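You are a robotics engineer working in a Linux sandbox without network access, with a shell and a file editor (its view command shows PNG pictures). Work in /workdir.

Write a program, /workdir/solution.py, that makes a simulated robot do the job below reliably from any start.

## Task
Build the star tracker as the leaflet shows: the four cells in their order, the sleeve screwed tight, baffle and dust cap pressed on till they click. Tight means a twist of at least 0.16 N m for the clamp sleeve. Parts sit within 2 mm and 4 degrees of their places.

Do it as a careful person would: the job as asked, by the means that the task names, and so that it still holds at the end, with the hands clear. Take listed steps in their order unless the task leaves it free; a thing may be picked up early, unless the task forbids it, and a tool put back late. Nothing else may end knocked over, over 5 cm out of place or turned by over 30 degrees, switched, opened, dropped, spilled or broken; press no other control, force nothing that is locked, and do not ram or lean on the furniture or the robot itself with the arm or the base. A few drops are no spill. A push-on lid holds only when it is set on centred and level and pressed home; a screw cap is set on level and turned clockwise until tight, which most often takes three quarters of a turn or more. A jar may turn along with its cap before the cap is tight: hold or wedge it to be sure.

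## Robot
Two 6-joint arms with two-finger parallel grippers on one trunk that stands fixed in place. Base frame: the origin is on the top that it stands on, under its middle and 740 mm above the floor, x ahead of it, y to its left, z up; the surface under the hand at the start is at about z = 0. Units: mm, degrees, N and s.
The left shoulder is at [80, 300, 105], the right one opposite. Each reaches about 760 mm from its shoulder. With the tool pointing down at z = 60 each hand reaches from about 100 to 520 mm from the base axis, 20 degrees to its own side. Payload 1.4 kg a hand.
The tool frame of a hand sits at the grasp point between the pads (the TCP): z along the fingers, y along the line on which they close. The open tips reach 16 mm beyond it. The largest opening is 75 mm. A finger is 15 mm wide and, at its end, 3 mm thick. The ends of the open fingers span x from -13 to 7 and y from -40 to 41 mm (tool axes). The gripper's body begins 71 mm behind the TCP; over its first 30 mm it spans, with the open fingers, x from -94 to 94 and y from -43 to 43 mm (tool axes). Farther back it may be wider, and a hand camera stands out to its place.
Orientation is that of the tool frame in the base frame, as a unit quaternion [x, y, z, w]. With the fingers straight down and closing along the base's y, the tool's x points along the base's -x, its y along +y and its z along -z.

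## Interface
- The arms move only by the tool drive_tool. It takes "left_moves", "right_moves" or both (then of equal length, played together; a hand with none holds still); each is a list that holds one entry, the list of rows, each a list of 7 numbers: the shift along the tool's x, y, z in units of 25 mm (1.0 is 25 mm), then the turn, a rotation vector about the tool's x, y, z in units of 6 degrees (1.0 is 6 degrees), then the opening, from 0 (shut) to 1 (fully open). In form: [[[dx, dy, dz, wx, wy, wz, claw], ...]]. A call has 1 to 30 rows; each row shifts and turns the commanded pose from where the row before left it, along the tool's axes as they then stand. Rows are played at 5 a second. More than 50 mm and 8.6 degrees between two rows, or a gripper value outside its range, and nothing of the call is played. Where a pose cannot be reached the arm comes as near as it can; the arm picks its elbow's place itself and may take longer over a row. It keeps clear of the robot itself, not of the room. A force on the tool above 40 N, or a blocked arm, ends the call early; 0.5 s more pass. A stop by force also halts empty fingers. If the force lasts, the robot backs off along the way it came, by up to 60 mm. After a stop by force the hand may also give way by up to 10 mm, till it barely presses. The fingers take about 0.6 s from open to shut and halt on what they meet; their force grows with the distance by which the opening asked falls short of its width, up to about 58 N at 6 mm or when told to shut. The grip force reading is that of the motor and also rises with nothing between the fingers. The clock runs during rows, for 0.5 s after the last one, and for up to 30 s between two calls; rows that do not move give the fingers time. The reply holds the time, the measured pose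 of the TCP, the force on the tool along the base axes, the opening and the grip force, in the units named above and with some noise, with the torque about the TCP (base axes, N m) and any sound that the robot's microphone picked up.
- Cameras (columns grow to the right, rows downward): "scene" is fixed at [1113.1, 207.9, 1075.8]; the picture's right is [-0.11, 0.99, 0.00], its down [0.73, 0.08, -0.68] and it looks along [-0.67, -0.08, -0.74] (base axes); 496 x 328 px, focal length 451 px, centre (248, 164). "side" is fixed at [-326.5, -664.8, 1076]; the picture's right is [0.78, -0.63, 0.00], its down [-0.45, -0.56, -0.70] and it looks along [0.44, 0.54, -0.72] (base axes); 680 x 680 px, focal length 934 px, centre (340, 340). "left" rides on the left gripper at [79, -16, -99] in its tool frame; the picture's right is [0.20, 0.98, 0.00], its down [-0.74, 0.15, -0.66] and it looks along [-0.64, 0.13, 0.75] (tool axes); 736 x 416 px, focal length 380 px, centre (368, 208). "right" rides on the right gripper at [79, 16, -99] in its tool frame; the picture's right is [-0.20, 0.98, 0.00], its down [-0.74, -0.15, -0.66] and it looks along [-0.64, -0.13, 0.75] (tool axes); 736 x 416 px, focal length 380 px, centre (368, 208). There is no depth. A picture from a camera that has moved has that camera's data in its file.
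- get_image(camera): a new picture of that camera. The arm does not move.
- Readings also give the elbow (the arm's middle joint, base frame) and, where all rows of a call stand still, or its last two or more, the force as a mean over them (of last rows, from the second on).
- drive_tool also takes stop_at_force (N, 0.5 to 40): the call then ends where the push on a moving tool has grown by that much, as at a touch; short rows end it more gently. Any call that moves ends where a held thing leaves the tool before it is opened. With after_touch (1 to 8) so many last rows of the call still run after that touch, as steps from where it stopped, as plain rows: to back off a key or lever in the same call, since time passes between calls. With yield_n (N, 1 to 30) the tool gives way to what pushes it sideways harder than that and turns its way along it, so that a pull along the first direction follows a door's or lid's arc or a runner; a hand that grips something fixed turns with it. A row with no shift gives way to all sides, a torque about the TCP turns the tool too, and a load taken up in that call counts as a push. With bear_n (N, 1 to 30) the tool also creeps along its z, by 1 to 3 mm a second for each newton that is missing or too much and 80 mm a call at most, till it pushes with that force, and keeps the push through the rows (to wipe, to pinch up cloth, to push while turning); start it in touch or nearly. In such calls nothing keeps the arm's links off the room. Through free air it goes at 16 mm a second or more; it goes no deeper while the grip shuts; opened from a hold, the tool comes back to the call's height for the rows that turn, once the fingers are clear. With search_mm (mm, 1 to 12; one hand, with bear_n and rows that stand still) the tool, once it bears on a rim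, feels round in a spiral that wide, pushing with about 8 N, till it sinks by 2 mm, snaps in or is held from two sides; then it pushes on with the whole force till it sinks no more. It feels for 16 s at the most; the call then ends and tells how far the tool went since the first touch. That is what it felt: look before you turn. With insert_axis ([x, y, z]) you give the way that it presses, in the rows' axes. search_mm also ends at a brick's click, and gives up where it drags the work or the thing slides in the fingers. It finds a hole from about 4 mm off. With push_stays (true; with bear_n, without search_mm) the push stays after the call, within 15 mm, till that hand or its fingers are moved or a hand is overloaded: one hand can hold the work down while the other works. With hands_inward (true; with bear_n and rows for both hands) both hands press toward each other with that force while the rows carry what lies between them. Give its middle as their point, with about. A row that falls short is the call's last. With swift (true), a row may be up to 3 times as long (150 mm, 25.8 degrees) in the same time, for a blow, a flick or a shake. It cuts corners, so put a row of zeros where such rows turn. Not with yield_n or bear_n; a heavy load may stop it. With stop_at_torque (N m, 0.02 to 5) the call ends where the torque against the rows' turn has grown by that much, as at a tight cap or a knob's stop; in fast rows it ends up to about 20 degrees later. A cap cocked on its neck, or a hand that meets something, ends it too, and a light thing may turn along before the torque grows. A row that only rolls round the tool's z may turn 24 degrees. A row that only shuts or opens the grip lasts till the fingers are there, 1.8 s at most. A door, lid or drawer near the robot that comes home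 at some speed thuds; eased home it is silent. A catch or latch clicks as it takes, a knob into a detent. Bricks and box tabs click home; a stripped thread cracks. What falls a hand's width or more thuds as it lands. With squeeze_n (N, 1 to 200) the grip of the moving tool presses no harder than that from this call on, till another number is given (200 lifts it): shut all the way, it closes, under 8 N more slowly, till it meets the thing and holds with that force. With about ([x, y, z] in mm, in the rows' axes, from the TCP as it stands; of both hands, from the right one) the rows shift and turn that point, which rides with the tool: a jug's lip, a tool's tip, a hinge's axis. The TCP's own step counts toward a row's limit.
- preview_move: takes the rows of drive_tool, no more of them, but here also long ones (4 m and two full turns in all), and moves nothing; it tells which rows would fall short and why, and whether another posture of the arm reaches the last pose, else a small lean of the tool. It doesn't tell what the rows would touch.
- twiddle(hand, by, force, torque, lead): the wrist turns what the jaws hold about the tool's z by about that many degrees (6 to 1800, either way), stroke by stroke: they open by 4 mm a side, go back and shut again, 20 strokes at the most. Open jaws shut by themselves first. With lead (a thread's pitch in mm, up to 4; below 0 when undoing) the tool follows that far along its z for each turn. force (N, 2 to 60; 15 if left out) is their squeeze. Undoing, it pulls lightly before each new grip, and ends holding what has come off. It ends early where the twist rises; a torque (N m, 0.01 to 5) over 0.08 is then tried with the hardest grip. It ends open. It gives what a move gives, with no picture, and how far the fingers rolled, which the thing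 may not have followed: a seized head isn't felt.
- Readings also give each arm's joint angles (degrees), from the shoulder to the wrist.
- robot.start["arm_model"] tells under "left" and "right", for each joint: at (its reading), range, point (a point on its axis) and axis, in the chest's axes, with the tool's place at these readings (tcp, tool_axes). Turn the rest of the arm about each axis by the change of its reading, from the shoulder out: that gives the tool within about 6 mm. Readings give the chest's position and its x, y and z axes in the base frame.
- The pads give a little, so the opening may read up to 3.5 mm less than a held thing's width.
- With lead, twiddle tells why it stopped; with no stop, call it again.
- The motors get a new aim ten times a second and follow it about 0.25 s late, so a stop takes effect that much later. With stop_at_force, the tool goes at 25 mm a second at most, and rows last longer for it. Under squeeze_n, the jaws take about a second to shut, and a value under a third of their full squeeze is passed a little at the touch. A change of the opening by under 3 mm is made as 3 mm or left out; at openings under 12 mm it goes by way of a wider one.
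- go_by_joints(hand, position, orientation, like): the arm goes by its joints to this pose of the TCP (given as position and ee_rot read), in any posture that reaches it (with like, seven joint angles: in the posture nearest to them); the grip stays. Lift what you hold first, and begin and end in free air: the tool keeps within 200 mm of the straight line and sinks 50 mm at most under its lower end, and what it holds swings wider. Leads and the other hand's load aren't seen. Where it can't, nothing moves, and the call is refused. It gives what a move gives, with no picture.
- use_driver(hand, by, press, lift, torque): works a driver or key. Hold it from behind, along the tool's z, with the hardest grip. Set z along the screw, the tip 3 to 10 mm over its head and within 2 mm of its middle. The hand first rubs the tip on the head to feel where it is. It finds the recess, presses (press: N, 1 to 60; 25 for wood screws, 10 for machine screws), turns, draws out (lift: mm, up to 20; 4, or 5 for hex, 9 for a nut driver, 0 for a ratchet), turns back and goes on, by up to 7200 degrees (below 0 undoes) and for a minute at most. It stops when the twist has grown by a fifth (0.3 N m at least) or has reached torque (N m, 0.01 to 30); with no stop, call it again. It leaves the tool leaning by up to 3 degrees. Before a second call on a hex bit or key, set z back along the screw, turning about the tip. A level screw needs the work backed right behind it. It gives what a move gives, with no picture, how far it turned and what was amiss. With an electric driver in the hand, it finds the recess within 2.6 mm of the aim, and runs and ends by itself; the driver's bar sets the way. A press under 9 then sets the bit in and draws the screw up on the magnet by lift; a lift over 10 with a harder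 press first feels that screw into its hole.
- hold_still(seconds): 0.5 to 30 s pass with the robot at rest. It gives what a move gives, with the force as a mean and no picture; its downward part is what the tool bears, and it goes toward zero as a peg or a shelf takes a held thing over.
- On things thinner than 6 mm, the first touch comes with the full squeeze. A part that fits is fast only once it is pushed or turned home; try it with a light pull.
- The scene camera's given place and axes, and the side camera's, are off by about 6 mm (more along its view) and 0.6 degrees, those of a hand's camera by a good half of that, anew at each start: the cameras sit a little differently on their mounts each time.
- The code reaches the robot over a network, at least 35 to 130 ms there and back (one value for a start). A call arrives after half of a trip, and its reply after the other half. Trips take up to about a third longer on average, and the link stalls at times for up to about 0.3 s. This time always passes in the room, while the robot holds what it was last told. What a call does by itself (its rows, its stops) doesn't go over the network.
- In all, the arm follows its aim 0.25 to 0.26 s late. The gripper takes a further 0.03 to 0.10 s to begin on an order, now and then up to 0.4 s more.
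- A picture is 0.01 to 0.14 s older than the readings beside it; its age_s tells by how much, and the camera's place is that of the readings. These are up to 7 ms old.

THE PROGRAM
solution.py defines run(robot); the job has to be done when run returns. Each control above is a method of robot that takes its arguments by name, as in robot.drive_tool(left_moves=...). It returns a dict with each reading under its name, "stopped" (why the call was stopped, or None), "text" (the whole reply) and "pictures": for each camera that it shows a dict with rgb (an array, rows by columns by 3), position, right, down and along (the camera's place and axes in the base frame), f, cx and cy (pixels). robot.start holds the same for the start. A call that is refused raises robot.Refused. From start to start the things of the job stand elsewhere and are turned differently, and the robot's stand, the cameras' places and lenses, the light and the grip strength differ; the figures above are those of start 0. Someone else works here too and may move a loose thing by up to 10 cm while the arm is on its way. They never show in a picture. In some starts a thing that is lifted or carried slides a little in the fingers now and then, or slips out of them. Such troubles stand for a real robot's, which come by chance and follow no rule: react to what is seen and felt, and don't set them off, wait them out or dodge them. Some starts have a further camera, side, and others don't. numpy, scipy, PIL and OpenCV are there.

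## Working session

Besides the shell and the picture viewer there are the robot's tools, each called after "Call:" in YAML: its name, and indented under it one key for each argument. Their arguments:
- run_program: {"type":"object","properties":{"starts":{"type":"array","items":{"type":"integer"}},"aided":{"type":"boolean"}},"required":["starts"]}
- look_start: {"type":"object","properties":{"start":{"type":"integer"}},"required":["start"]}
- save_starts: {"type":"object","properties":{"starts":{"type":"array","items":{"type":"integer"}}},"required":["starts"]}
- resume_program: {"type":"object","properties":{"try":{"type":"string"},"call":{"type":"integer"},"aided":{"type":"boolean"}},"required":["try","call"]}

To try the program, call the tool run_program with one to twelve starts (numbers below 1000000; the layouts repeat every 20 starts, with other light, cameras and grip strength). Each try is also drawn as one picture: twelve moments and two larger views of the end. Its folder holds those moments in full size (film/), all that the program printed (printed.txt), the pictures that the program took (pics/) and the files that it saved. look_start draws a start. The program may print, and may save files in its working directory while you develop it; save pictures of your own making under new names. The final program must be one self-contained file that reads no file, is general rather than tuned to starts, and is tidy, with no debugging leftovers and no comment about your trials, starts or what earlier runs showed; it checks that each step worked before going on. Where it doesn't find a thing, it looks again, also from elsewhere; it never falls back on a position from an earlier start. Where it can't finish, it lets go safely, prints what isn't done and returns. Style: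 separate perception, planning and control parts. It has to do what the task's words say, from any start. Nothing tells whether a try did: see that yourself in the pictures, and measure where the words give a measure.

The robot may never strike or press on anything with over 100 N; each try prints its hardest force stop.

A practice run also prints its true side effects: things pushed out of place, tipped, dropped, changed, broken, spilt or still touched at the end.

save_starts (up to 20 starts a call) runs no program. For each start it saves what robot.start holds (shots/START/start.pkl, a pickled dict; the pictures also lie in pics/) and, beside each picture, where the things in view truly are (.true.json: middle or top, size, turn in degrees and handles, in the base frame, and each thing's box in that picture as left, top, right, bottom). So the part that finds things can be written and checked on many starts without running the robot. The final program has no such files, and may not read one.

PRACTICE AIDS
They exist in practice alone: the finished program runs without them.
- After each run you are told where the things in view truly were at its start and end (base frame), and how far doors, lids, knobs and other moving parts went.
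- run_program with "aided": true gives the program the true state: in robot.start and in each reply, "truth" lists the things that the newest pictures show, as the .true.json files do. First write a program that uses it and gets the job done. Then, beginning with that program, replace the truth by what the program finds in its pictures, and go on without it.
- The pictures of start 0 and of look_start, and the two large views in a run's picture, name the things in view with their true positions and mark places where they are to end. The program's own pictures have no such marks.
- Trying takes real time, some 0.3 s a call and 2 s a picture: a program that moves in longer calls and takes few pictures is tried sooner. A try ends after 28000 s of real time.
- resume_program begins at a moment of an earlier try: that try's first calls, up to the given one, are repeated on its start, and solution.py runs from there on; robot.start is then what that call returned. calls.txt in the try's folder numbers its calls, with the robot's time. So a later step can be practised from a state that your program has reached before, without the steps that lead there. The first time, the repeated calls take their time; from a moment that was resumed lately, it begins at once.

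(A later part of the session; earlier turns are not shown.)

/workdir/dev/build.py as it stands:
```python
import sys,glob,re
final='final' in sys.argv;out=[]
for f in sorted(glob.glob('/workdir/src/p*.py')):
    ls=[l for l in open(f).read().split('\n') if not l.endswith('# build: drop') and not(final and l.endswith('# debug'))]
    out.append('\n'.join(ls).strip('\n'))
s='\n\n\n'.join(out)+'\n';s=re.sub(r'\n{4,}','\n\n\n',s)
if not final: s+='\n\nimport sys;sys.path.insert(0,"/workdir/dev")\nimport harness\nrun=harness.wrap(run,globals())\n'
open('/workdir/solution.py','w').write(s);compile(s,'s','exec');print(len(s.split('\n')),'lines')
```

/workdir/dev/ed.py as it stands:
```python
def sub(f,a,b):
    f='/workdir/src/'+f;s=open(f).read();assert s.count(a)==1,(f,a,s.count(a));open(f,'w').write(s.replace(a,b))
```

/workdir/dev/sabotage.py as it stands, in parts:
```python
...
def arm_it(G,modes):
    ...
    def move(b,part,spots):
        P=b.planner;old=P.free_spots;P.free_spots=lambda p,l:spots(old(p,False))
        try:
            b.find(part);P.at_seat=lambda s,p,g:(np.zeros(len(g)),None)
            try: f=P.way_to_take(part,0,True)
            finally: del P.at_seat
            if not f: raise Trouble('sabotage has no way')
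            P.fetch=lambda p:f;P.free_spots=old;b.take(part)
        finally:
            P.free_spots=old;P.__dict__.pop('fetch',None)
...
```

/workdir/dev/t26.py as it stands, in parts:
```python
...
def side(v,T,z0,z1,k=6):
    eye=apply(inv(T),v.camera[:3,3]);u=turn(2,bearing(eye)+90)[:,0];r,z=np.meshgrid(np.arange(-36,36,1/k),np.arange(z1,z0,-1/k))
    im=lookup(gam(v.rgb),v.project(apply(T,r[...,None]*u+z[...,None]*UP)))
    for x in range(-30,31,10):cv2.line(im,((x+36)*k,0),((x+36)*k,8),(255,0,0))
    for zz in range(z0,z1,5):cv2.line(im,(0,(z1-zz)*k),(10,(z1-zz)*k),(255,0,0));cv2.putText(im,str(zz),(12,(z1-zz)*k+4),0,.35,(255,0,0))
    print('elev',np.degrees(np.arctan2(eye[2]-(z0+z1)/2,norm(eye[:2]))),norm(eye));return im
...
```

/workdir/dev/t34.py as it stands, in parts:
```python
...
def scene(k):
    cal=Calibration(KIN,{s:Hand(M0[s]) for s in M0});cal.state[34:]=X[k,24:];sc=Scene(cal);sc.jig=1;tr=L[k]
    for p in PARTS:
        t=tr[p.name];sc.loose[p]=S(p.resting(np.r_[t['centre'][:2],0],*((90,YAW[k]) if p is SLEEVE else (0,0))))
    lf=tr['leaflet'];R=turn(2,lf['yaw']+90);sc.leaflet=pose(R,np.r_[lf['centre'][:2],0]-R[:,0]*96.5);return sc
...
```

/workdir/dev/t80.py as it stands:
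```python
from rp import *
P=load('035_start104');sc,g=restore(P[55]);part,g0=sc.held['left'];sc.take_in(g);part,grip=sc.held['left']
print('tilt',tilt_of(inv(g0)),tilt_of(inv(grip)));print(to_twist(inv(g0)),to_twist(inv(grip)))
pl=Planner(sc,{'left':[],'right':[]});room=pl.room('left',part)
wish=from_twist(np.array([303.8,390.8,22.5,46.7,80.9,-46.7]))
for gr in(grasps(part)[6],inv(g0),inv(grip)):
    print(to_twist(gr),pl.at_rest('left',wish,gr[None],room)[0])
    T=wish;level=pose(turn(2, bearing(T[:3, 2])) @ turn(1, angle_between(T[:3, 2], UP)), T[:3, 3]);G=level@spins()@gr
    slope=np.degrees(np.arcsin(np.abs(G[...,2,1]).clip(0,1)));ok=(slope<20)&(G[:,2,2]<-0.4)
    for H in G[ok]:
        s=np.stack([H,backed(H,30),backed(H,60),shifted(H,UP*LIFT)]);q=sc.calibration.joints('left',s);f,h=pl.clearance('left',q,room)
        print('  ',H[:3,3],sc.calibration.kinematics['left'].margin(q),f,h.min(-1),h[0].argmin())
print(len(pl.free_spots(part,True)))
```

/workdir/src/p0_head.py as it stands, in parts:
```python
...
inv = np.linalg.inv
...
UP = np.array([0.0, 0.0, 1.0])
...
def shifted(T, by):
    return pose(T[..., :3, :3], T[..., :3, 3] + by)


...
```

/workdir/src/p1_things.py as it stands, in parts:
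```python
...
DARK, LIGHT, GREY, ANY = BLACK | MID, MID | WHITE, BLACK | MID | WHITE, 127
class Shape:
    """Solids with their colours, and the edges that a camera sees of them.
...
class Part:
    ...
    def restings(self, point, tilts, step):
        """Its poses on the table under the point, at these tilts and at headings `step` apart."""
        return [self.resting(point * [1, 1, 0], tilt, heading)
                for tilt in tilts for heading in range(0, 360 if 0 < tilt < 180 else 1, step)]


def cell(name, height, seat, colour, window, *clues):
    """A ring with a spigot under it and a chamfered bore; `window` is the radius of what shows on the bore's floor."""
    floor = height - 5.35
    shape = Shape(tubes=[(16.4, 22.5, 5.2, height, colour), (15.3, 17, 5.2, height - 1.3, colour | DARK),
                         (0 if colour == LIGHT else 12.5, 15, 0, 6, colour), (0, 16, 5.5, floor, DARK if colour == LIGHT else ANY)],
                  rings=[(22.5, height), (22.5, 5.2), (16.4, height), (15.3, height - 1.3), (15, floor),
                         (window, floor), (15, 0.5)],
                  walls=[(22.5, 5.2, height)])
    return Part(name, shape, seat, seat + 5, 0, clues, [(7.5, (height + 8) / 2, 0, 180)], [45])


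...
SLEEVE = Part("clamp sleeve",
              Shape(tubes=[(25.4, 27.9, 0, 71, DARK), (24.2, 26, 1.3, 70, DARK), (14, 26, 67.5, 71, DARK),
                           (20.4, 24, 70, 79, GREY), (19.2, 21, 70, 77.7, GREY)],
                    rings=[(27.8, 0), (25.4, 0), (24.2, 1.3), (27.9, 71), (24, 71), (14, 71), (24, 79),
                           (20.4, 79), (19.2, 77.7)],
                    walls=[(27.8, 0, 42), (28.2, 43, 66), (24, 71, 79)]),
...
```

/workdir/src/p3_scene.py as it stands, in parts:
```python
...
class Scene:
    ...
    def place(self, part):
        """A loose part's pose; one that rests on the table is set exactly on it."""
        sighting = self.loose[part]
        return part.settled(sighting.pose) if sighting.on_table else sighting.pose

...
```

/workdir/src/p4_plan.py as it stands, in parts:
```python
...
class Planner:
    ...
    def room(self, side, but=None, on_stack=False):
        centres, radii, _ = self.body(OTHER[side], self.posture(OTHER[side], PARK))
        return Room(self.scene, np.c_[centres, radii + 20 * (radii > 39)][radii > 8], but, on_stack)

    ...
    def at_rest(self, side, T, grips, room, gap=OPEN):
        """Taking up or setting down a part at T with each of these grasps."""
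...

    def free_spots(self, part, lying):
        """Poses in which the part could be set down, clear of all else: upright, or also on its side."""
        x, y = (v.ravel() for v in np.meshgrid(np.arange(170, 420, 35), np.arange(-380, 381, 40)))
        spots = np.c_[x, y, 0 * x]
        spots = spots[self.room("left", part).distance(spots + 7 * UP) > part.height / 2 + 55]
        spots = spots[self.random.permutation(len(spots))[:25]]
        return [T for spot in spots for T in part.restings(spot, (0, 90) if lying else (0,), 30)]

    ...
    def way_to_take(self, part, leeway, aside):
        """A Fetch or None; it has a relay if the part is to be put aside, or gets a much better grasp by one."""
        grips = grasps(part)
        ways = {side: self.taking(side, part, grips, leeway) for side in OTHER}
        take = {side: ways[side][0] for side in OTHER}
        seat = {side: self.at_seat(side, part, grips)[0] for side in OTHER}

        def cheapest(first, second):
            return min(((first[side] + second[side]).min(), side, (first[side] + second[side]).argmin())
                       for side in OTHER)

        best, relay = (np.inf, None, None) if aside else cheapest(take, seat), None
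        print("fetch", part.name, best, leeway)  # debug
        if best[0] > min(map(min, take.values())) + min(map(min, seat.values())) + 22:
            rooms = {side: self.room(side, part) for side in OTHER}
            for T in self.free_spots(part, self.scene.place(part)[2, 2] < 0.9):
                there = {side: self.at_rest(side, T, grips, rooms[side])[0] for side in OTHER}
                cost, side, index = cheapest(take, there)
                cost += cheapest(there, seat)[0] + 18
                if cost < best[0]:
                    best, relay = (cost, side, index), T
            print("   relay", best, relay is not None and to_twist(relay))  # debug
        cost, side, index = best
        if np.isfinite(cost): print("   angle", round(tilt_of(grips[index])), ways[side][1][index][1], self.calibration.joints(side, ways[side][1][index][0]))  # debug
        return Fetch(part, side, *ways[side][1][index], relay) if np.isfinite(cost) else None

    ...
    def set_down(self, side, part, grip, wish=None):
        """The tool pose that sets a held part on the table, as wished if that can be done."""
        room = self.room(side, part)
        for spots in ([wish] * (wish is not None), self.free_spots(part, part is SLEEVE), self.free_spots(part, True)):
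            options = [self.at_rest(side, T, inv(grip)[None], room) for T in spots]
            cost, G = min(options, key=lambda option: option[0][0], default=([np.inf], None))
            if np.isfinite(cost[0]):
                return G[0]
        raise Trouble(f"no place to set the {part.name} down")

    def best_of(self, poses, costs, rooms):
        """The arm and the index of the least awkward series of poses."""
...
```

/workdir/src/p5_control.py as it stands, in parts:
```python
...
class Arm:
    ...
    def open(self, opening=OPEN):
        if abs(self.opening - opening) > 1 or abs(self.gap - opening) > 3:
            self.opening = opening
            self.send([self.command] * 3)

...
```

```bash
cd /workdir/dev; export OMP_NUM_THREADS=1 OPENBLAS_NUM_THREADS=1; python3 - <<'E'
from ed import sub
sub('p4_plan.py','''    def free_spots(self, part, lying):
        """Poses in which the part could be set down, clear of all else: upright, or also on its side."""''','''    def free_spots(self, part, tilts):
        """Poses with these tilts in which the part could be set down, clear of all else."""''')
sub('p4_plan.py','part.restings(spot, (0, 90) if lying else (0,), 30)]','part.restings(spot, tilts, 30)]')
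sub('p4_plan.py','for T in self.free_spots(part, self.scene.place(part)[2, 2] < 0.9):','for T in self.free_spots(part, (0,) if self.scene.place(part)[2, 2] > 0.9 else (0, 90)):')
sub('p4_plan.py','''        room = self.room(side, part)
        for spots in ([wish] * (wish is not None), self.free_spots(part, part is SLEEVE), self.free_spots(part, True)):
''','''        room = self.room(side, part)
        wishes = [] if wish is None else [[wish], [shifted(wish, 4 * UP)]]
        liked = (0, 90) if part is SLEEVE else (0,)
        for spots in wishes + [self.free_spots(part, tilts) for tilts in (liked, (0, 90), part.tilts)]:
''')
s=open('sabotage.py').read().replace('spots(old(p,False))','spots(old(p,(0,)))');open('sabotage.py','w').write(s)
E
cat >> t80.py <<'E'
print(pl.set_down('left',part,grip,wish)@grip);print(pl.set_down('left',part,grip)@grip)
E
python3 t80.py | tail -9; sed -n 92,132p ../runs/035_start104/out.txt | cut -c1-170
```

```text
   [304.6 386.   29. ] [39.2 34.2 24.7 33. ] [108.5  97.2  87.2 108.5] [-6.7 14.5 35.7 38.3] 10
[  6.5  -0.    5.   -0.1 -46.   -0.3] [16.4]
   [307.8 387.3  28.8] [17.6 10.   2.7  8.2] [104.7 108.6 116.4 105.2] [-8.9 11.9 32.7 36.1] 21
   [306.3 386.5  29. ] [30.3 21.7 13.6 19.9] [105.2 103.5 105.6 105.2] [ 3.6 25.1 46.7 48.6] 21
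   [304.9 385.6  28.8] [38.4 33.6 24.1 32.5] [109.   97.6  87.6 109. ] [-8.5 12.3 33.2 36.5] 10
[  4.7   0.1   6.4   0.3 -45.2  -0.4] [inf]
   [308.  385.8  27. ] [18.4 10.8  3.4  8.9] [103.5 106.8 114.  103.8] [-11.8   8.8  29.3  33.2] 21
   [307.  385.2  27.2] [31.1 22.4 14.2 20.7] [104.7 102.6 104.3 104.7] [ 0.4 21.7 42.9 45.4] 21
   [305.9 384.6  27. ] [37.6 34.3 24.6 33.3] [108.8  98.2  87.4 109.4] [-11.8   8.7  29.3  33.2] 10
   held [n76 sight0.78 e0.83 c0.96 s1.7]
   jig [n64 sight0.15 e0.91 c0.96 s0.3]
   slide 1.7
route right 3.0 2 375 333
  pic 23 call 75 right
     TRUE filter cell [282.0, -182.0, 96.0] tilt 1 z [87.0, 105.0]
   held [n76 sight0.78 e0.88 c0.98 s1.6]
   jig [n150 sight0.41 e0.88 c1.00 s1.2]
   miss 65.5 [ 0.9 -2.6 21.9] 0.9 grip [  14.6    0.4   16.7    0.3 -118.2    0.3]
  pic 24 call 78 right
     TRUE filter cell [281.0, -180.0, 75.0] tilt 1 z [66.0, 83.0]
   held [n77 sight0.79 e0.75 c1.00 s1.5]
   jig [n213 sight0.61 e0.92 c1.00 s0.8]
   miss 65.5 [1.8 2.9 1.1] 0.9 grip [  12.6   -0.4   18.9    0.1 -118.8   -0.1]
  pic 25 call 83 right
     TRUE filter cell [278.0, -183.0, 73.0] tilt 1 z [64.0, 82.0]
   held [n76 sight0.78 e0.89 c0.99 s1.0]
   jig [n215 sight0.57 e0.85 c1.00 s1.1]
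   miss 65.5 [-1.4 -0.5 -1. ] 1.3 grip [  13.    -0.2   18.5    0.2 -118.3    0.1]
  pic 26 call 88 right
     TRUE filter cell [279.0, -182.0, 74.0] tilt 1 z [65.0, 83.0]
   held [n76 sight0.78 e0.83 c0.98 s1.6]
   jig [n216 sight0.57 e0.88 c1.00 s0.8]
   miss 65.5 [-1.6 -1.4 -0.4] 0.8 grip [  14.3    0.3   17.     0.3 -118.7    0.3]
  pic 27 call 93 right
     TRUE filter cell [281.0, -180.0, 74.0] tilt 1 z [65.0, 83.0]
   held [n76 sight0.78 e0.79 c0.99 s0.6]
   jig [n217 sight0.57 e0.84 c1.00 s0.9]
   miss 65.5 [ 1.2  0.9 -0. ] 1.3 grip [  13.6    0.    18.1   -0.  -117.8   -0.2]
  pic 28 call 98 right
     TRUE filter cell [279.0, -181.0, 74.0] tilt 1 z [65.0, 83.0]
   held [n76 sight0.78 e0.83 c0.96 s1.2]
   jig [n214 sight0.56 e0.91 c0.99 s0.4]
   miss 65.5 [-1.3 -0.7 -0.4] 1.3 grip [  14.5    0.4   17.    -0.1 -117.6   -0.3]
  pic 29 call 103 right
     TRUE filter cell [280.0, -180.0, 75.0] tilt 2 z [66.0, 84.0]
   held [n77 sight0.79 e0.86 c0.99 s1.0]
   jig [n206 sight0.56 e0.94 c0.99 s0.8]
   miss 65.5 [1.4 2.3 1.1] 1.1 grip [  13.2   -0.4   18.4    0.4 -118.     0.3]
TROUBLE the hand does not settle over the stack
At the filter cell: the hand does not settle over the stack.Traceback (most recent call last):
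  File "/workdir/dev/t80.py", line 13, in <module>
    print(len(pl.free_spots(part,True)))
              ~~~~~~~~~~~~~^^^^^^^^^^^
  File "/workdir/src/p4_plan.py", line 209, in free_spots
    return [T for spot in spots for T in part.restings(spot, tilts, 30)]
                                         ~~~~~~~~~~~~~^^^^^^^^^^^^^^^^^
  File "/workdir/src/p1_things.py", line 160, in restings
    for tilt in tilts for heading in range(0, 360 if 0 < tilt < 180 else 1, step)]
                ^^^^^
TypeError: 'bool' object is not iterable
```

```bash
cd /workdir/dev; export OMP_NUM_THREADS=1 OPENBLAS_NUM_THREADS=1; sed -i '/print(len(pl.free_spots/d' t80.py; python3 t80.py | tail -8; cd ..; python3 dev/build.py final; awk 'length>120{print FILENAME": "FNR": "length}' solution.py; grep -nE "debug|truth|open\(\"|pickle|import " solution.py; python3 -m pyflakes solution.py 2>&1 | head; cat src/p2_view.py
```

```text
[  4.7   0.1   6.4   0.3 -45.2  -0.4] [inf]
   [308.  385.8  27. ] [18.4 10.8  3.4  8.9] [103.5 106.8 114.  103.8] [-11.8   8.8  29.3  33.2] 21
   [307.  385.2  27.2] [31.1 22.4 14.2 20.7] [104.7 102.6 104.3 104.7] [ 0.4 21.7 42.9 45.4] 21
   [305.9 384.6  27. ] [37.6 34.3 24.6 33.3] [108.8  98.2  87.4 109.4] [-11.8   8.7  29.3  33.2] 10
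[[ -0.   -0.9   0.5 303.8]
 [  0.   -0.5  -0.9 390.8]
 [  1.    0.    0.   26.5]
 [  0.    0.    0.    1. ]]
2034 lines
solution.py: 321: 132
6:from collections import namedtuple
7:from contextlib import suppress
9:import cv2
10:import numpy as np
11:from scipy.spatial.distance import cdist
12:from scipy.spatial.transform import Rotation
python3.13: No module named pyflakes
from p1_things import *  # build: drop


# ======================================================================================
# Perception
# ======================================================================================

def moved(T, step):
    """The pose shifted, and turned about its own origin, in the base's axes."""
    return pose(from_twist(step)[:3, :3] @ T[:3, :3], T[:3, 3] + step[:3])


def offset(T, origin):
    """The step that takes `origin` to T."""
    return to_twist(pose(T[..., :3, :3] @ origin[:3, :3].T, T[..., :3, 3] - origin[:3, 3]))


def carried(lever):
    """Maps a body's step at one point to its step at a point that lies `lever` further."""
    A = np.eye(6)
    A[:3, 3:] = np.cross(np.eye(3), np.radians(lever)).T
    return A


def spread(sigmas, R=np.eye(3)):
    """Covariance of a step, from its standard deviations in the axes R."""
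    A = np.kron(np.eye(2), R) * np.array(sigmas, float)
    return A @ A.T


def lookup(image, pixels):
    pixels = pixels.astype(np.float32)
    return cv2.remap(image, pixels[..., 0], pixels[..., 1], cv2.INTER_LINEAR, borderMode=cv2.BORDER_REPLICATE)


def colour_kinds(rgb, white):
    """Sorts the pixels into a few colours."""
    r, g, b = np.moveaxis(cv2.GaussianBlur(rgb.astype(np.float32), (0, 0), 1.0) / white + 0.02, -1, 0)
    kinds = np.select([(r > 1.9 * g) & (r > 1.6 * b), (g > 1.45 * r) & (g > 1.15 * b),
                       (b > 1.7 * r) & (b > 1.3 * g), (r > 1.8 * b) & (g > 1.4 * b),
                       r + g + b < 0.9, r + g + b < 1.6],
                      [RED, GREEN, BLUE, GOLD, BLACK, MID], WHITE)
    return kinds.astype(np.uint8)


class View:
    """A picture, with the pose of its camera."""

    FLANK = 2.5

    def __init__(self, picture, camera):
        self.rgb, self.focal = picture["rgb"], picture["f"]
        self.centre = np.array([picture["cx"], picture["cy"]]) - 0.5
        self.camera = camera
        self.light = cv2.GaussianBlur((self.rgb.astype(np.float32) / 255) ** 2.2 + 0.002, (0, 0), 0.6)
        gx, gy = (cv2.Sobel(self.light ** 0.25, cv2.CV_32F, *way, scale=1 / 8) for way in ((1, 0), (0, 1)))
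        xx, xy, yy = ((a * b).mean(2) for a, b in ((gx, gx), (gx, gy), (gy, gy)))
        self.faint = max(0.008, 2.5 * np.sqrt(np.median(xx + yy)))
        xx, xy, yy = (cv2.GaussianBlur(m, (0, 0), 1.5) for m in (xx, xy, yy))
        self.grain = np.dstack([xx - yy, 2 * xy]) / (xx + yy + self.faint ** 2)[..., None]
        self.kinds = None

    def hide(self, polygons, white):
        """Leaves out the border and what these convex solids cover."""
        covered = np.ones(self.rgb.shape[:2], np.uint8)
        covered[1:-1, 1:-1] = 0
        for corners in polygons:
            cv2.fillConvexPoly(covered, cv2.convexHull(self.project(corners).round().astype(np.int32)), 1)
        usable = cv2.dilate(covered, np.ones((7, 7), np.uint8)) == 0
        self.grain *= usable[..., None]
        self.kinds = colour_kinds(self.rgb, white) * usable
        self.kinds[(self.kinds & LIGHT > 0) & (cv2.GaussianBlur(norm(self.grain, axis=2), (0, 0), 4) > 0.2)] |= BUSY

    def project(self, points):
        local = (points - self.camera[:3, 3]) @ self.camera[:3, :3]
        return local[..., :2] / np.maximum(local[..., 2:], 5.0) * self.focal + self.centre

    def rays(self, pixels):
        flat = (pixels - self.centre) / self.focal
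        rays = np.concatenate([flat, np.ones_like(flat[..., :1])], -1) @ self.camera[:3, :3].T
        return rays / norm(rays, axis=-1, keepdims=True)

    def at(self, image, pixels):
        x, y = np.moveaxis(np.rint(pixels).astype(int), -1, 0)
        return image[y.clip(0, image.shape[0] - 1), x.clip(0, image.shape[1] - 1)]

    def cast(self, shape, T, rays):
        return shape.cast(apply(inv(T), self.camera[:3, 3]), rays @ T[:3, :3])

    def shows(self, points, border=0):
        """Whether each point lies in the picture, or within so many mm of it."""
        depth = ((points - self.camera[:3, 3]) @ self.camera[:3, 2])[..., None]
        margin = border * self.focal / np.maximum(depth, 20)
        return ((depth > 20) & (np.abs(self.project(points) - self.centre) < self.centre + margin)).all(-1)

    def patches(self, colours, z, thickness):
        """Where the picture has thick patches of these colours, taken to lie at the height z."""
        depth = cv2.distanceTransform((self.kinds & colours > 0).astype(np.uint8), cv2.DIST_L2, 3)[::3, ::3]
        rows, columns = np.nonzero(depth > 1.5)
        rays = self.rays(3.0 * np.c_[columns, rows])
        distance = (z - self.camera[2, 3]) / np.minimum(rays[:, 2], -1e-3)
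        points = self.camera[:3, 3] + distance[:, None] * rays
        widths = depth[rows, columns] * distance / self.focal * (distance > 0) * (distance < 620)
        found = []
        while len(widths) and widths.max() > thickness:
            best = widths.argmax()
            found.append(points[best])
            widths *= norm(rays - rays[best], axis=1) * distance[best] > 35
        return found

    def normals(self, points, tangents):
        along = self.project(points + 0.1 * tangents) - self.project(points)
        return along[:, ::-1] * [1, -1] / (norm(along, axis=1, keepdims=True) + 1e-9)

    def outline(self, shape, T, others=()):
        """The edge points that no solid hides, and the edges' normals in the picture."""
        points, tangents = shape.edges(apply(inv(T), self.camera[:3, 3]))
        points, tangents = apply(T, points), tangents @ T[:3, :3].T
        distance = norm(points - self.camera[:3, 3], axis=1)
        rays = (points - self.camera[:3, 3]) / distance[:, None]
        free = np.all([self.cast(*thing, rays)[0] > distance for thing in [(shape, T), *others]], 0)
        return points[free], self.normals(points[free], tangents[free])

    def face(self, shape, T, points, others=()):
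        """A grid of pixels that the thing covers between these points, and the colours that it may have there."""
        if not len(points):
            return np.zeros((0, 2)), np.zeros(0, np.uint8)
        corners = self.project(points)
        pixels = np.stack(np.meshgrid(*np.linspace(corners.min(0), corners.max(0), 22).T), -1).reshape(-1, 2)
        distance, colours = self.cast(shape, T, self.rays(pixels))
        telling = (colours > 0) & (colours != ANY)
        for thing in others:
            telling &= self.cast(*thing, self.rays(pixels))[0] > distance
        return pixels[telling], colours[telling]

    def slide(self, shape, T, reach, others=()):
        """The pose within `reach` across the line of sight that matches best, and how well."""
        points, normals = self.outline(shape, T, others)
        near = self.shows(points, reach / 2)
        points, normals = points[near], normals[near]
        pixels, colours = self.face(shape, T, points, others)
        if len(points) < 10 or len(pixels) < 5:
            return T, -1.0
        middle = points.mean(0)
        distance = norm(middle - self.camera[:3, 3])
        most = np.ceil(reach * self.focal / distance / 2)
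        steps = 2.0 * np.arange(-most, most + 1)
        shifts = np.stack(np.meshgrid(steps, steps), -1).reshape(-1, 1, 2)
        few, fewer = slice(0, None, 1 + len(points) // 150), slice(0, None, 1 + len(pixels) // 120)
        nx, ny = normals[few].T
        grain = self.at(self.grain, self.project(points[few]) + shifts)
        kinds = self.at(self.kinds, pixels[fewer] + shifts)
        match = ((grain * np.c_[nx * nx - ny * ny, 2 * nx * ny]).sum(2).mean(1)
                 + 0.5 * np.where(kinds & colours[fewer], 1, -1.0 * (kinds > 0)).mean(1))
        ray = self.rays(self.project(middle) + shifts[match.argmax(), 0])
        return shifted(T, self.camera[:3, 3] + distance * ray - middle), match.max()

    def flanks(self, points, normals, things):
        """The colours that the solids may show a little before and a little behind each edge."""
        rays = self.rays(self.project(points) + np.multiply.outer([-self.FLANK, self.FLANK], normals))
        distance, colours = np.array([self.cast(*thing, rays.reshape(-1, 3)) for thing in things]).swapaxes(0, 1)
        colours = np.take_along_axis(colours, distance.argmin(0)[None], 0).astype(np.uint8)
        return np.where(colours, colours, ANY).reshape(2, -1, 1)

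    def nearest_edges(self, points, normals, reach, things=()):
        """How many pixels along its normal each point lies from an edge; NaN where there is none."""
        across = np.arange(-reach - 1, reach + 1.01, 0.5)
        line = self.project(points)[:, None] + across[:, None] * normals[:, None]
        along = normals[:, None, ::-1] * [1, -1]
        profile = sum(lookup(self.light, line + k * along) for k in (-2, -1, 0, 1, 2)) / 5
        slope, contrast = (np.sqrt(((p[:, 2:] - p[:, :-2]) ** 2).mean(2)) for p in (profile, profile ** 0.25))
        before, here, after = slope[:, :-2], slope[:, 1:-1], slope[:, 2:]
        contrast, across = contrast[:, 1:-1], across[2:-2]
        peaks = (here >= before) & (here > after) & (contrast > self.faint)
        if things:
            for side, colours in zip((-self.FLANK, self.FLANK), self.flanks(points, normals, things)):
                peaks &= (self.at(self.kinds, line[:, 2:-2] + side * normals[:, None]) & colours) > 0
        liking = peaks * np.sqrt(contrast) * np.exp(-1.4 * (across / reach) ** 2)
        best = np.arange(len(points)), liking.argmax(1)
        bend = np.minimum(before + after - 2 * here, -1e-9)
        place = across + 0.25 * (before - after) / bend
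        return np.where(peaks[best], place[best], np.nan)

    def gradients(self, points, normals, origin):
        """Pixels along the normals for each unit of a step about the origin."""
        local = (points - self.camera[:3, 3]) @ self.camera[:3, :3]
        slope = np.c_[normals, -(normals * local[:, :2]).sum(1) / local[:, 2]] * self.focal / local[:, 2:]
        slope = slope @ self.camera[:3, :3].T
        return np.c_[slope, np.radians(np.cross(points - origin, slope))]

    def usable_outline(self, shape, T, others):
        points, normals = self.outline(shape, T, others)
        usable = self.at(self.kinds, self.project(points)) > 0
        return points[usable], normals[usable], len(points)

    def fit(self, shape, T, expected, covariance, others=(), reaches=(8, 7, 6, 5, 4, 3, 2.5, 2, 2)):
        """Draws the shape's edges onto the picture's, starting from T."""
        prior, information = inv(covariance), np.zeros((6, 6))
        for reach in reaches:
            points, normals, _ = self.usable_outline(shape, T, others)
            if len(points) < 10:
                break
            gaps = self.nearest_edges(points, normals, reach, [(shape, T), *others])
            found = ~np.isnan(gaps)
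            J, gaps = self.gradients(points, normals, T[:3, 3])[found], gaps[found]
            step = np.zeros(6)
            for _ in range(5):
                weights = 1 / (1 + ((gaps - J @ step) * 5 / reach) ** 2)
                information = J.T @ (J * weights[:, None])
                step = np.linalg.solve(information + prior, J.T @ (weights * gaps) - prior @ offset(T, expected))
            T = moved(T, step)
        return Match(self, shape, T, information, others, expected, covariance)

    def polish(self, match, shape, others):
        """Shakes a fit, in case it has caught on neighbouring edges; the harder the less of the thing is seen."""
        for count, shake in enumerate(np.random.default_rng(0).normal(size=(6 if match.points > 160 else 18, 6))):
            if not 0.2 < match.edge_share < 0.86:
                break
            if count < 6:
                step = np.linalg.cholesky(inv(match.information / (3 * match.points) + match.prior)) @ shake
            else:
                step = shake * [2.5, 2.5, 2.5, 0, 0, 0]
            other = self.fit(shape, moved(match.pose, step), match.expected, match.covariance, others,
                             (6, 5, 4, 3, 2, 2))
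            match = max(match, other, key=lambda m: m.merit)
        return match


class Match:
    """A fitted pose, with what speaks for it; `rests` tells that the thing was taken to rest on the table."""

    def __init__(self, view, shape, T, information, others, expected, covariance):
        self.view, self.shape, self.pose, self.information, self.rests = view, shape, T, information, False
        self.expected, self.covariance, self.prior = expected, covariance, inv(covariance)
        points, normals, whole = view.usable_outline(shape, T, others)
        self.points, self.in_sight = len(points), len(points) / max(whole, 1)
        gaps = view.nearest_edges(points, normals, 2.5, [(shape, T), *others]) if len(points) else [np.nan]
        close = np.maximum(0.9, 0.55 * view.focal / norm(points - view.camera[:3, 3], axis=1))
        self.confirmed = points[np.abs(gaps) < close]
        self.edge_share = len(self.confirmed) / max(len(points), 1)
        pixels, colours = view.face(shape, T, points, others)
        kinds = view.at(view.kinds, pixels)
        self.colour_share = ((kinds & colours) > 0).sum() / max((kinds > 0).sum(), 1)
        away = offset(T, expected)
        self.surprise = np.sqrt(away @ self.prior @ away)
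        self.quality = self.edge_share * self.colour_share * min(1.0, self.points / 50)
        self.merit = self.quality - 0.002 * self.surprise ** 2

    def coverage(self):
        """The share of the whole outline, hidden or not, that lies on edges; lines that coincide count once."""
        pixels = self.view.project(self.view.outline(self.shape, self.pose)[0])
        weights = 1 / (cdist(pixels, pixels) < 6).sum(1)
        confirmed = (cdist(pixels, self.view.project(self.confirmed)) < 0.1).any(1)
        return weights @ confirmed / weights.sum()

    def edge_on(self):
        """Whether a round thing is seen square from the side, where any pair of straight lines looks like it."""
        sight = apply(self.pose, self.shape.middle) - self.view.camera[:3, 3]
        return abs(angle_between(sight, self.pose[:3, 2]) - 90) < 15

    def __repr__(self): return f"[n{self.points} sight{self.in_sight:.2f} e{self.edge_share:.2f} c{self.colour_share:.2f} s{self.surprise:.1f}]"  # debug


class Hand:
    """The fingers as the hand's camera sees them; they show how that camera sits on the tool."""

    # Corners of a finger: x, distance outward from its pad, z.
    TIP, TIP_OUT, TIP_BACK = (5.9, 0.4, 16.3), (5.85, 2.8, 15.2), (-5.6, -0.5, 14.0)
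    KNEE, HIP, HEEL = (6.05, 7.4, -11.7), (6.3, 25.0, -54.4), (3.4, 25.7, -61.0)
    FIN, FIN_OUT = (-50.8, 2.1, -34.2), (-29.75, 23.9, -62.4)
    SLIDE = [(5.6, -28, -63.1), (5.0, 0, -62.9)]
    PAD = np.array([0.0, 0.0, 8.0])

    def __init__(self, mount):
        self.nominal = self.mount = mount
        self.near = np.sign(mount[1, 3])
        self.brightest, self.white = 0, None
        self.agreement = 0.0

    @staticmethod
    def corners(points, side, gap):
        return (np.array(points, float) + [0, gap / 2, 0]) * [1, side, 1]

    def solids(self, gap):
        """Convex pieces that cover the gripper, in the tool's frame."""
        tip = [self.TIP, self.TIP_OUT, self.TIP_BACK, self.KNEE, (6, 0, -12), (-30, 1, -12), (-26, 5, -12)]
        root = tip[3:] + [self.HIP, self.HEEL, self.FIN, (-90, 2, -62), (-85, 24, -62), (6, 1, -62)]
        slide = [(x, y, z) for x in (-3, 7) for y in (-37, 25) for z in (-63, -72)]
        body = [(x, y, z) for x, z in ((-3, -69.3), (20, -95)) for y in (-60, 60)]
        return ([self.corners(piece, side, gap) for piece in (tip, root) for side in (-1, 1)]
                + [self.corners(slide, -self.near, gap), np.array(body)])

    def edges(self, gap):
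        """Points on the silhouette, and tangents that have the finger on one and the same side."""
        near, far = self.near, -self.near
        pieces = [(self.KNEE, self.TIP_OUT, near, 0.1, 0.9), (self.HIP, self.KNEE, near, 0.1, 0.9),
                  (self.FIN_OUT, self.HEEL, near, 0.4, 0.95), (self.TIP_BACK, self.FIN, near, 0.08, 0.8),
                  (self.TIP_OUT, self.KNEE, far, 0.1, 0.9), (self.KNEE, self.HIP, far, 0.1, 0.8),
                  (self.FIN, self.TIP_BACK, far, 0.35, 0.95), (*self.SLIDE, far, 0.05, 0.35)]
        points, tangents = [], []
        for a, b, side, first, last in pieces:
            a, b = self.corners([a, b], side, gap)
            points.append(a + np.outer(np.linspace(first, last, 12), b - a))
            tangents.append(np.tile(far * (b - a) / norm(b - a), (12, 1)))
        return np.vstack(points), np.vstack(tangents)

    def calibrate(self, picture, gap):
        """Fits the mount to the open, empty fingers, against the brightest background so far: the table."""
        self.brightest = np.maximum(self.brightest, picture["rgb"])
        self.white = 0.96 * np.median(self.brightest[:len(self.brightest) // 2], (0, 1))
        view = View(dict(picture, rgb=self.brightest), self.nominal)
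        grey = view.light.mean(2) ** 0.25
        points, tangents = self.edges(gap)
        normals = view.normals(points, tangents)
        grid = np.meshgrid(*(np.arange(-most, most + 1, 1.5) for most in (6, 6, 12)))
        shifts = np.stack(grid, -1).reshape(-1, 3) @ self.nominal[:3, :3].T
        pixels = view.project(points + shifts[:, None])
        contrast = (lookup(grey, pixels + 6 * normals) - lookup(grey, pixels - 6 * normals)).clip(-0.2, 0.2)
        T = pose(p=self.nominal[:3, 3] + shifts[contrast.mean(1).argmax()])
        prior = inv(spread([2, 2, 4, 0.3, 0.3, 0.3], self.nominal[:3, :3]))
        home = pose(p=self.nominal[:3, 3])
        for reach in (10, 8, 6, 4, 3, 2, 2):
            seen = apply(T @ inv(home), points)
            gaps = view.nearest_edges(seen, normals, reach)
            found = ~np.isnan(gaps)
            J, step = view.gradients(seen, normals, T[:3, 3])[found], np.zeros(6)
            for _ in range(5):
                weights = 1 / (1 + ((gaps[found] - J @ step) * 4 / reach) ** 2)
                step = np.linalg.solve(J.T @ (J * weights[:, None]) + prior,
                                       J.T @ (weights * gaps[found]) - prior @ offset(T, home))
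            T = moved(T, step)
        self.mount = home @ inv(T) @ self.nominal
        self.agreement = (np.abs(gaps) < 0.8).mean()Traceback (most recent call last):
  File "/workdir/dev/t80.py", line 13, in <module>
    print(pl.set_down('left',part,grip,wish)@grip);print(pl.set_down('left',part,grip)@grip)
                                                         ~~~~~~~~~~~^^^^^^^^^^^^^^^^^^
  File "/workdir/src/p4_plan.py", line 269, in set_down
    raise Trouble(f"no place to set the {part.name} down")
p0_head.Trouble: no place to set the thick lens cell down
```

```bash
cd /workdir/dev; export OMP_NUM_THREADS=1 OPENBLAS_NUM_THREADS=1; python3 - <<'E'
from ed import sub
sub('p4_plan.py','''        """The tool pose that sets a held part on the table, as wished if that can be done."""
        room = self.room(side, part)
        wishes = [] if wish is None else [[wish], [shifted(wish, 4 * UP)]]
        liked = (0, 90) if part is SLEEVE else (0,)
        for spots in wishes + [self.free_spots(part, tilts) for tilts in (liked, (0, 90), part.tilts)]:
            options = [self.at_rest(side, T, inv(grip)[None], room) for T in spots]
            cost, G = min(options, key=lambda option: option[0][0], default=([np.inf], None))
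            if np.isfinite(cost[0]):
                return G[0]
''','''        """The tool pose that sets a held part on the table or just over it, as wished if that can be done."""
        room, liked = self.room(side, part), (0, 90) if part is SLEEVE else (0,)
        choices = [[wish]] * (wish is not None) + [self.free_spots(part, tilts) for tilts in (liked, part.tilts)]
        for spots, above in product(choices, (0, 4)):
            options = [self.at_rest(side, shifted(T, UP * above), inv(grip)[None], room) for T in spots]
            cost, G = min(options, key=lambda option: option[0][0], default=([np.inf], None))
            if np.isfinite(cost[0]):
                return G[0]
''')
sub('p0_head.py','from contextlib import suppress\n','from contextlib import suppress\nfrom itertools import product\n')
sub('p1_things.py','''    shape = Shape(tubes=[(16.4, 22.5, 5.2, height, colour), (15.3, 17, 5.2, height - 1.3, colour | DARK),
                         (0 if colour == LIGHT else 12.5, 15, 0, 6, colour), (0, 16, 5.5, floor, DARK if colour == LIGHT else ANY)],''','''    bore, inside = (0, DARK) if colour == LIGHT else (12.5, ANY)
    shape = Shape(tubes=[(16.4, 22.5, 5.2, height, colour), (15.3, 17, 5.2, height - 1.3, colour | DARK),
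                         (bore, 15, 0, 6, colour), (0, 16, 5.5, floor, inside)],''')
E
python3 t80.py | tail -8
```

```text
[[ -0.   -0.9   0.5 303.8]
 [  0.   -0.5  -0.9 390.8]
 [  1.    0.    0.   26.5]
 [  0.    0.    0.    1. ]]
[[ -1.   0.  -0. 415.]
 [  0.   1.  -0. 340.]
 [ -0.   0.  -1.  29.]
 [  0.   0.   0.   1.]]
```

```bash
cd /workdir; python3 dev/build.py final; awk 'length>120{print FILENAME": "FNR": "length}' solution.py; cp -r src src_bak_036; cp solution.py final_036.py
```

```text
2035 lines
```

Call:
run_program:
  starts: [108,109,110,111,112,113,114,115,116,117,118,119]

```text
start 108: the program ran to its end; ended at 899 s after 522 calls; force stops 0; side effects: none; picture: runs/036_start108/film.png
truly, at the start (base frame, mm): filter cell middle [157.0, -86.0, 9.0], turned -26.0 degrees; thick lens cell middle [305.0, 164.0, 13.0], turned 146.0 degrees; aperture cell middle [67.0, 104.0, 8.0], turned 106.0 degrees; thin lens cell middle [227.0, 153.0, 10.0], turned 166.0 degrees; clamp sleeve middle [437.0, -13.0, 28.0], turned 167.0 degrees; light baffle middle [342.0, -121.0, 28.0], turned -145.0 degrees; dust cap middle [254.0, 371.0, 12.0], turned -12.0 degrees; leaflet middle [608.0, -14.0, 133.0], turned -91.0 degrees
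truly, at the end (base frame, mm): filter cell middle [280.0, 20.0, 66.0], turned -100.0 degrees; aperture cell middle [279.0, 20.0, 97.0], turned 106.0 degrees; thin lens cell middle [279.0, 20.0, 110.0], turned 164.0 degrees; clamp sleeve middle [280.0, 20.0, 92.0], turned 72.0 degrees; light baffle middle [280.0, 20.0, 153.0], turned -114.0 degrees; dust cap middle [280.0, 20.0, 186.0], turned -115.0 degrees
At the filter cell: the filter cell is not where it was.
At the filter cell: stopped in row 7 (right hand): the held thing left the tool; the commanded pose is now the measured one.

start 109: the program ran to its end; ended at 740 s after 450 calls; force stops 0; side effects: none; picture: runs/036_start109/film.png
truly, at the start (base frame, mm): filter cell middle [206.0, -184.0, 9.0], turned 19.0 degrees; thick lens cell middle [306.0, 121.0, 13.0], turned 145.0 degrees; aperture cell middle [206.0, 72.0, 8.0], turned -13.0 degrees; thin lens cell middle [337.0, -221.0, 10.0], turned 48.0 degrees; clamp sleeve middle [366.0, -91.0, 28.0], turned 83.0 degrees; light baffle middle [254.0, -272.0, 28.0], turned -93.0 degrees; dust cap middle [64.0, 104.0, 12.0], turned -158.0 degrees; leaflet middle [607.0, -87.0, 133.0], turned -83.0 degrees
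truly, at the end (base frame, mm): filter cell middle [280.0, -80.0, 66.0], turned 49.0 degrees; aperture cell middle [279.0, -80.0, 97.0], turned -42.0 degrees; thin lens cell middle [279.0, -81.0, 110.0], turned 93.0 degrees; clamp sleeve middle [280.0, -80.0, 92.0], turned -117.0 degrees; light baffle middle [280.0, -80.0, 153.0], turned -18.0 degrees; dust cap middle [280.0, -80.0, 186.0], turned 96.0 degrees

start 110: the program ran to its end; ended at 784 s after 503 calls; force stops 0; side effects: none; picture: runs/036_start110/film.png
truly, at the start (base frame, mm): filter cell middle [168.0, -189.0, 9.0], turned 29.0 degrees; thick lens cell middle [206.0, 196.0, 13.0], turned 3.0 degrees; aperture cell middle [346.0, 160.0, 8.0], turned -64.0 degrees; thin lens cell middle [163.0, -39.0, 10.0], turned -75.0 degrees; clamp sleeve middle [407.0, -79.0, 28.0], turned 86.0 degrees; light baffle middle [370.0, -193.0, 28.0], turned 67.0 degrees; dust cap middle [327.0, 377.0, 12.0], turned 53.0 degrees; leaflet middle [592.0, 28.0, 133.0], turned -79.0 degrees
truly, at the end (base frame, mm): filter cell middle [280.0, 20.0, 66.0], turned 102.0 degrees; thick lens cell middle [281.0, 20.0, 82.0], turned -17.0 degrees; aperture cell middle [281.0, 20.0, 97.0], turned -96.0 degrees; thin lens cell middle [281.0, 20.0, 110.0], turned -62.0 degrees; clamp sleeve middle [280.0, 20.0, 92.0], turned -56.0 degrees; light baffle middle [280.0, 20.0, 153.0], turned 114.0 degrees; dust cap middle [280.0, 20.0, 186.0], turned -35.0 degrees

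start 111: the program ran to its end; ended at 750 s after 457 calls; force stops 0; side effects: none; picture: runs/036_start111/film.png
truly, at the start (base frame, mm): filter cell middle [279.0, -311.0, 9.0], turned 8.0 degrees; thick lens cell middle [181.0, 163.0, 13.0], turned 97.0 degrees; aperture cell middle [370.0, 233.0, 8.0], turned -161.0 degrees; thin lens cell middle [354.0, -208.0, 10.0], turned 5.0 degrees; clamp sleeve middle [436.0, -81.0, 28.0], turned 127.0 degrees; light baffle middle [170.0, -74.0, 28.0], turned 153.0 degrees; dust cap middle [286.0, 276.0, 12.0], turned 14.0 degrees; leaflet middle [618.0, 84.0, 133.0], turned -89.0 degrees
truly, at the end (base frame, mm): filter cell middle [280.0, 20.0, 66.0], turned 97.0 degrees; thick lens cell middle [280.0, 20.0, 82.0], turned 82.0 degrees; aperture cell middle [279.0, 21.0, 97.0], turned 169.0 degrees; thin lens cell middle [279.0, 21.0, 110.0], turned 50.0 degrees; clamp sleeve middle [280.0, 20.0, 92.0], turned -22.0 degrees; light baffle middle [280.0, 20.0, 153.0], turned -165.0 degrees; dust cap middle [280.0, 20.0, 186.0], turned 14.0 degrees

start 112: the program ran to its end; ended at 717 s after 428 calls; force stops 0; side effects: none; picture: runs/036_start112/film.png
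truly, at the start (base frame, mm): filter cell middle [437.0, -162.0, 9.0], turned 13.0 degrees; thick lens cell middle [103.0, -141.0, 13.0], turned -39.0 degrees; aperture cell middle [402.0, 264.0, 8.0], turned 16.0 degrees; thin lens cell middle [417.0, -362.0, 10.0], turned -134.0 degrees; clamp sleeve middle [324.0, 119.0, 28.0], turned -102.0 degrees; light baffle middle [295.0, -277.0, 28.0], turned 169.0 degrees; dust cap middle [352.0, 16.0, 12.0], turned -18.0 degrees; leaflet middle [588.0, -46.0, 133.0], turned -89.0 degrees
truly, at the end (base frame, mm): filter cell middle [280.0, -80.0, 66.0], turned 92.0 degrees; thick lens cell middle [279.0, -80.0, 82.0], turned 1.0 degrees; aperture cell middle [279.0, -80.0, 97.0], turned -44.0 degrees; thin lens cell middle [279.0, -79.0, 110.0], turned -89.0 degrees; clamp sleeve middle [280.0, -80.0, 92.0], turned 118.0 degrees; light baffle middle [280.0, -80.0, 153.0], turned -129.0 degrees; dust cap middle [280.0, -80.0, 186.0], turned 15.0 degrees

start 113: the program ran to its end; ended at 767 s after 463 calls; force stops 0; side effects: none; picture: runs/036_start113/film.png
truly, at the start (base frame, mm): filter cell middle [260.0, -329.0, 9.0], turned -55.0 degrees; thick lens cell middle [275.0, 83.0, 13.0], turned 92.0 degrees; aperture cell middle [150.0, 35.0, 8.0], turned 6.0 degrees; thin lens cell middle [347.0, -285.0, 10.0], turned 118.0 degrees; clamp sleeve middle [368.0, 35.0, 28.0], turned 92.0 degrees; light baffle middle [394.0, -151.0, 28.0], turned 101.0 degrees; dust cap middle [343.0, 251.0, 12.0], turned 73.0 degrees; leaflet middle [585.0, -149.0, 133.0], turned -98.0 degrees
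truly, at the end (base frame, mm): filter cell middle [280.0, -30.0, 66.0], turned 80.0 degrees; thick lens cell middle [280.0, -30.0, 82.0], turned 106.0 degrees; aperture cell middle [280.0, -30.0, 97.0], turned 22.0 degrees; thin lens cell middle [280.0, -31.0, 110.0], turned 163.0 degrees; clamp sleeve middle [280.0, -30.0, 92.0], turned 165.0 degrees; light baffle middle [280.0, -30.0, 153.0], turned 118.0 degrees; dust cap middle [280.0, -30.0, 186.0], turned 21.0 degrees; leaflet middle [585.0, -149.0, 133.0], turned -98.0 degrees

start 114: the program ran to its end; ended at 774 s after 447 calls; force stops 0; side effects: none; picture: runs/036_start114/film.png
truly, at the start (base frame, mm): filter cell middle [236.0, -338.0, 9.0], turned 89.0 degrees; thick lens cell middle [154.0, 53.0, 13.0], turned 138.0 degrees; aperture cell middle [70.0, 88.0, 8.0], turned -154.0 degrees; thin lens cell middle [356.0, -105.0, 11.0], turned -102.0 degrees; clamp sleeve middle [366.0, 91.0, 28.0], turned 52.0 degrees; light baffle middle [189.0, -160.0, 28.0], turned -51.0 degrees; dust cap middle [408.0, 251.0, 12.0], turned -20.0 degrees; leaflet middle [611.0, -154.0, 133.0], turned -88.0 degrees
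truly, at the end (base frame, mm): filter cell middle [280.0, -80.0, 66.0], turned 166.0 degrees; thick lens cell middle [279.0, -80.0, 82.0], turned 104.0 degrees; aperture cell middle [279.0, -80.0, 97.0], turned -79.0 degrees; thin lens cell middle [279.0, -79.0, 110.0], turned -11.0 degrees; clamp sleeve middle [280.0, -80.0, 92.0], turned 90.0 degrees; light baffle middle [280.0, -80.0, 153.0], turned -5.0 degrees; dust cap middle [280.0, -80.0, 186.0], turned -76.0 degrees; sensor housing middle [40.0, 730.0, 35.0], turned -90.0 degrees

start 115: the program ran to its end; ended at 899 s after 529 calls; force stops 0; side effects: none; picture: runs/036_start115/film.png
truly, at the start (base frame, mm): filter cell middle [147.0, -199.0, 9.0], turned 100.0 degrees; thick lens cell middle [91.0, 148.0, 13.0], turned -178.0 degrees; aperture cell middle [363.0, -90.0, 8.0], turned 156.0 degrees; thin lens cell middle [107.0, -13.0, 10.0], turned -39.0 degrees; clamp sleeve middle [352.0, 128.0, 28.0], turned -134.0 degrees; light baffle middle [292.0, -177.0, 28.0], turned 97.0 degrees; dust cap middle [245.0, 209.0, 12.0], turned -106.0 degrees; leaflet middle [560.0, -132.0, 133.0], turned -90.0 degrees
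truly, at the end (base frame, mm): filter cell middle [230.0, -30.0, 66.0], turned -36.0 degrees; thick lens cell middle [229.0, -30.0, 82.0], turned 140.0 degrees; aperture cell middle [229.0, -29.0, 97.0], turned -174.0 degrees; thin lens cell middle [229.0, -29.0, 110.0], turned 68.0 degrees; clamp sleeve middle [230.0, -30.0, 92.0], turned 107.0 degrees; light baffle middle [230.0, -30.0, 153.0], turned 112.0 degrees; dust cap middle [230.0, -30.0, 186.0], turned -119.0 degrees; leaflet middle [560.0, -132.0, 133.0], turned -90.0 degrees
At the filter cell: a pose is out of reach.
At the filter cell: it found no way there; nothing moved.
At the filter cell: a pose is out of reach.
At the filter cell: a pose is out of reach.

start 116: the program ran to its end; ended at 750 s after 444 calls; force stops 0; side effects: none; picture: runs/036_start116/film.png
truly, at the start (base frame, mm): filter cell middle [114.0, -119.0, 9.0], turned -122.0 degrees; thick lens cell middle [292.0, 174.0, 13.0], turned 142.0 degrees; aperture cell middle [222.0, 335.0, 8.0], turned 56.0 degrees; thin lens cell middle [287.0, -209.0, 10.0], turned -69.0 degrees; clamp sleeve middle [444.0, -43.0, 28.0], turned -64.0 degrees; light baffle middle [290.0, -373.0, 28.0], turned -23.0 degrees; dust cap middle [425.0, 166.0, 12.0], turned 135.0 degrees; leaflet middle [606.0, -43.0, 133.0], turned -90.0 degrees
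truly, at the end (base frame, mm): filter cell middle [280.0, 20.0, 66.0], turned -123.0 degrees; thick lens cell middle [280.0, 20.0, 82.0], turned 111.0 degrees; aperture cell middle [280.0, 20.0, 97.0], turned -63.0 degrees; thin lens cell middle [280.0, 20.0, 110.0], turned -54.0 degrees; clamp sleeve middle [280.0, 20.0, 92.0], turned 60.0 degrees; light baffle middle [280.0, 20.0, 153.0], turned 20.0 degrees; dust cap middle [280.0, 20.0, 186.0], turned 104.0 degrees

start 117: the program ran to its end; ended at 723 s after 454 calls; force stops 0; side effects: none; picture: runs/036_start117/film.png
truly, at the start (base frame, mm): filter cell middle [230.0, -251.0, 9.0], turned -134.0 degrees; thick lens cell middle [171.0, -159.0, 13.0], turned 89.0 degrees; aperture cell middle [165.0, 71.0, 8.0], turned 84.0 degrees; thin lens cell middle [326.0, 40.0, 10.0], turned -163.0 degrees; clamp sleeve middle [289.0, 215.0, 28.0], turned -19.0 degrees; light baffle middle [359.0, -132.0, 28.0], turned -143.0 degrees; dust cap middle [94.0, 158.0, 12.0], turned 162.0 degrees; leaflet middle [550.0, -87.0, 133.0], turned -92.0 degrees
truly, at the end (base frame, mm): filter cell middle [230.0, -30.0, 66.0], turned -30.0 degrees; thick lens cell middle [229.0, -30.0, 82.0], turned 107.0 degrees; aperture cell middle [229.0, -30.0, 97.0], turned 54.0 degrees; thin lens cell middle [229.0, -31.0, 110.0], turned -104.0 degrees; clamp sleeve middle [230.0, -30.0, 92.0], turned 62.0 degrees; light baffle middle [230.0, -30.0, 153.0], turned -112.0 degrees; dust cap middle [230.0, -30.0, 186.0], turned 117.0 degrees

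start 118: the program ran to its end; ended at 925 s after 497 calls; force stops 0; side effects: none; picture: runs/036_start118/film.png
truly, at the start (base frame, mm): filter cell middle [403.0, -400.0, 9.0], turned -176.0 degrees; thick lens cell middle [327.0, 163.0, 13.0], turned 96.0 degrees; aperture cell middle [250.0, -25.0, 8.0], turned -78.0 degrees; thin lens cell middle [381.0, -76.0, 10.0], turned -34.0 degrees; clamp sleeve middle [412.0, 60.0, 28.0], turned -138.0 degrees; light baffle middle [419.0, -252.0, 28.0], turned -61.0 degrees; dust cap middle [226.0, 114.0, 12.0], turned -121.0 degrees; leaflet middle [583.0, -146.0, 133.0], turned -89.0 degrees
truly, at the end (base frame, mm): filter cell middle [280.0, -180.0, 66.0], turned -144.0 degrees; thick lens cell middle [280.0, -180.0, 82.0], turned 66.0 degrees; aperture cell middle [280.0, -180.0, 97.0], turned -93.0 degrees; thin lens cell middle [280.0, -180.0, 110.0], turned -18.0 degrees; clamp sleeve middle [280.0, -180.0, 92.0], turned -44.0 degrees; light baffle middle [280.0, -180.0, 153.0], turned -51.0 degrees; dust cap middle [280.0, -180.0, 186.0], turned -165.0 degrees
At the clamp sleeve: stopped in row 15 (left hand): the held thing left the tool; the commanded pose is now the measured one.

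start 119: the program ran to its end; ended at 733 s after 445 calls; force stops 0; side effects: none; picture: runs/036_start119/film.png
truly, at the start (base frame, mm): filter cell middle [329.0, -349.0, 9.0], turned -99.0 degrees; thick lens cell middle [240.0, -11.0, 13.0], turned 31.0 degrees; aperture cell middle [425.0, 114.0, 8.0], turned 131.0 degrees; thin lens cell middle [406.0, -126.0, 10.0], turned 20.0 degrees; clamp sleeve middle [444.0, -22.0, 28.0], turned 66.0 degrees; light baffle middle [156.0, -237.0, 28.0], turned -165.0 degrees; dust cap middle [117.0, 140.0, 12.0], turned -32.0 degrees; leaflet middle [608.0, -271.0, 133.0], turned -89.0 degrees
truly, at the end (base frame, mm): filter cell middle [280.0, -180.0, 66.0], turned -70.0 degrees; thick lens cell middle [280.0, -180.0, 82.0], turned 0.0 degrees; aperture cell middle [280.0, -180.0, 97.0], turned 118.0 degrees; thin lens cell middle [280.0, -180.0, 110.0], turned -24.0 degrees; clamp sleeve middle [280.0, -180.0, 92.0], turned -105.0 degrees; light baffle middle [280.0, -180.0, 153.0], turned -113.0 degrees; dust cap middle [280.0, -180.0, 186.0], turned -105.0 degrees; leaflet middle [608.0, -271.0, 133.0], turned -89.0 degrees
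At the light baffle: a pose is out of reach.
```

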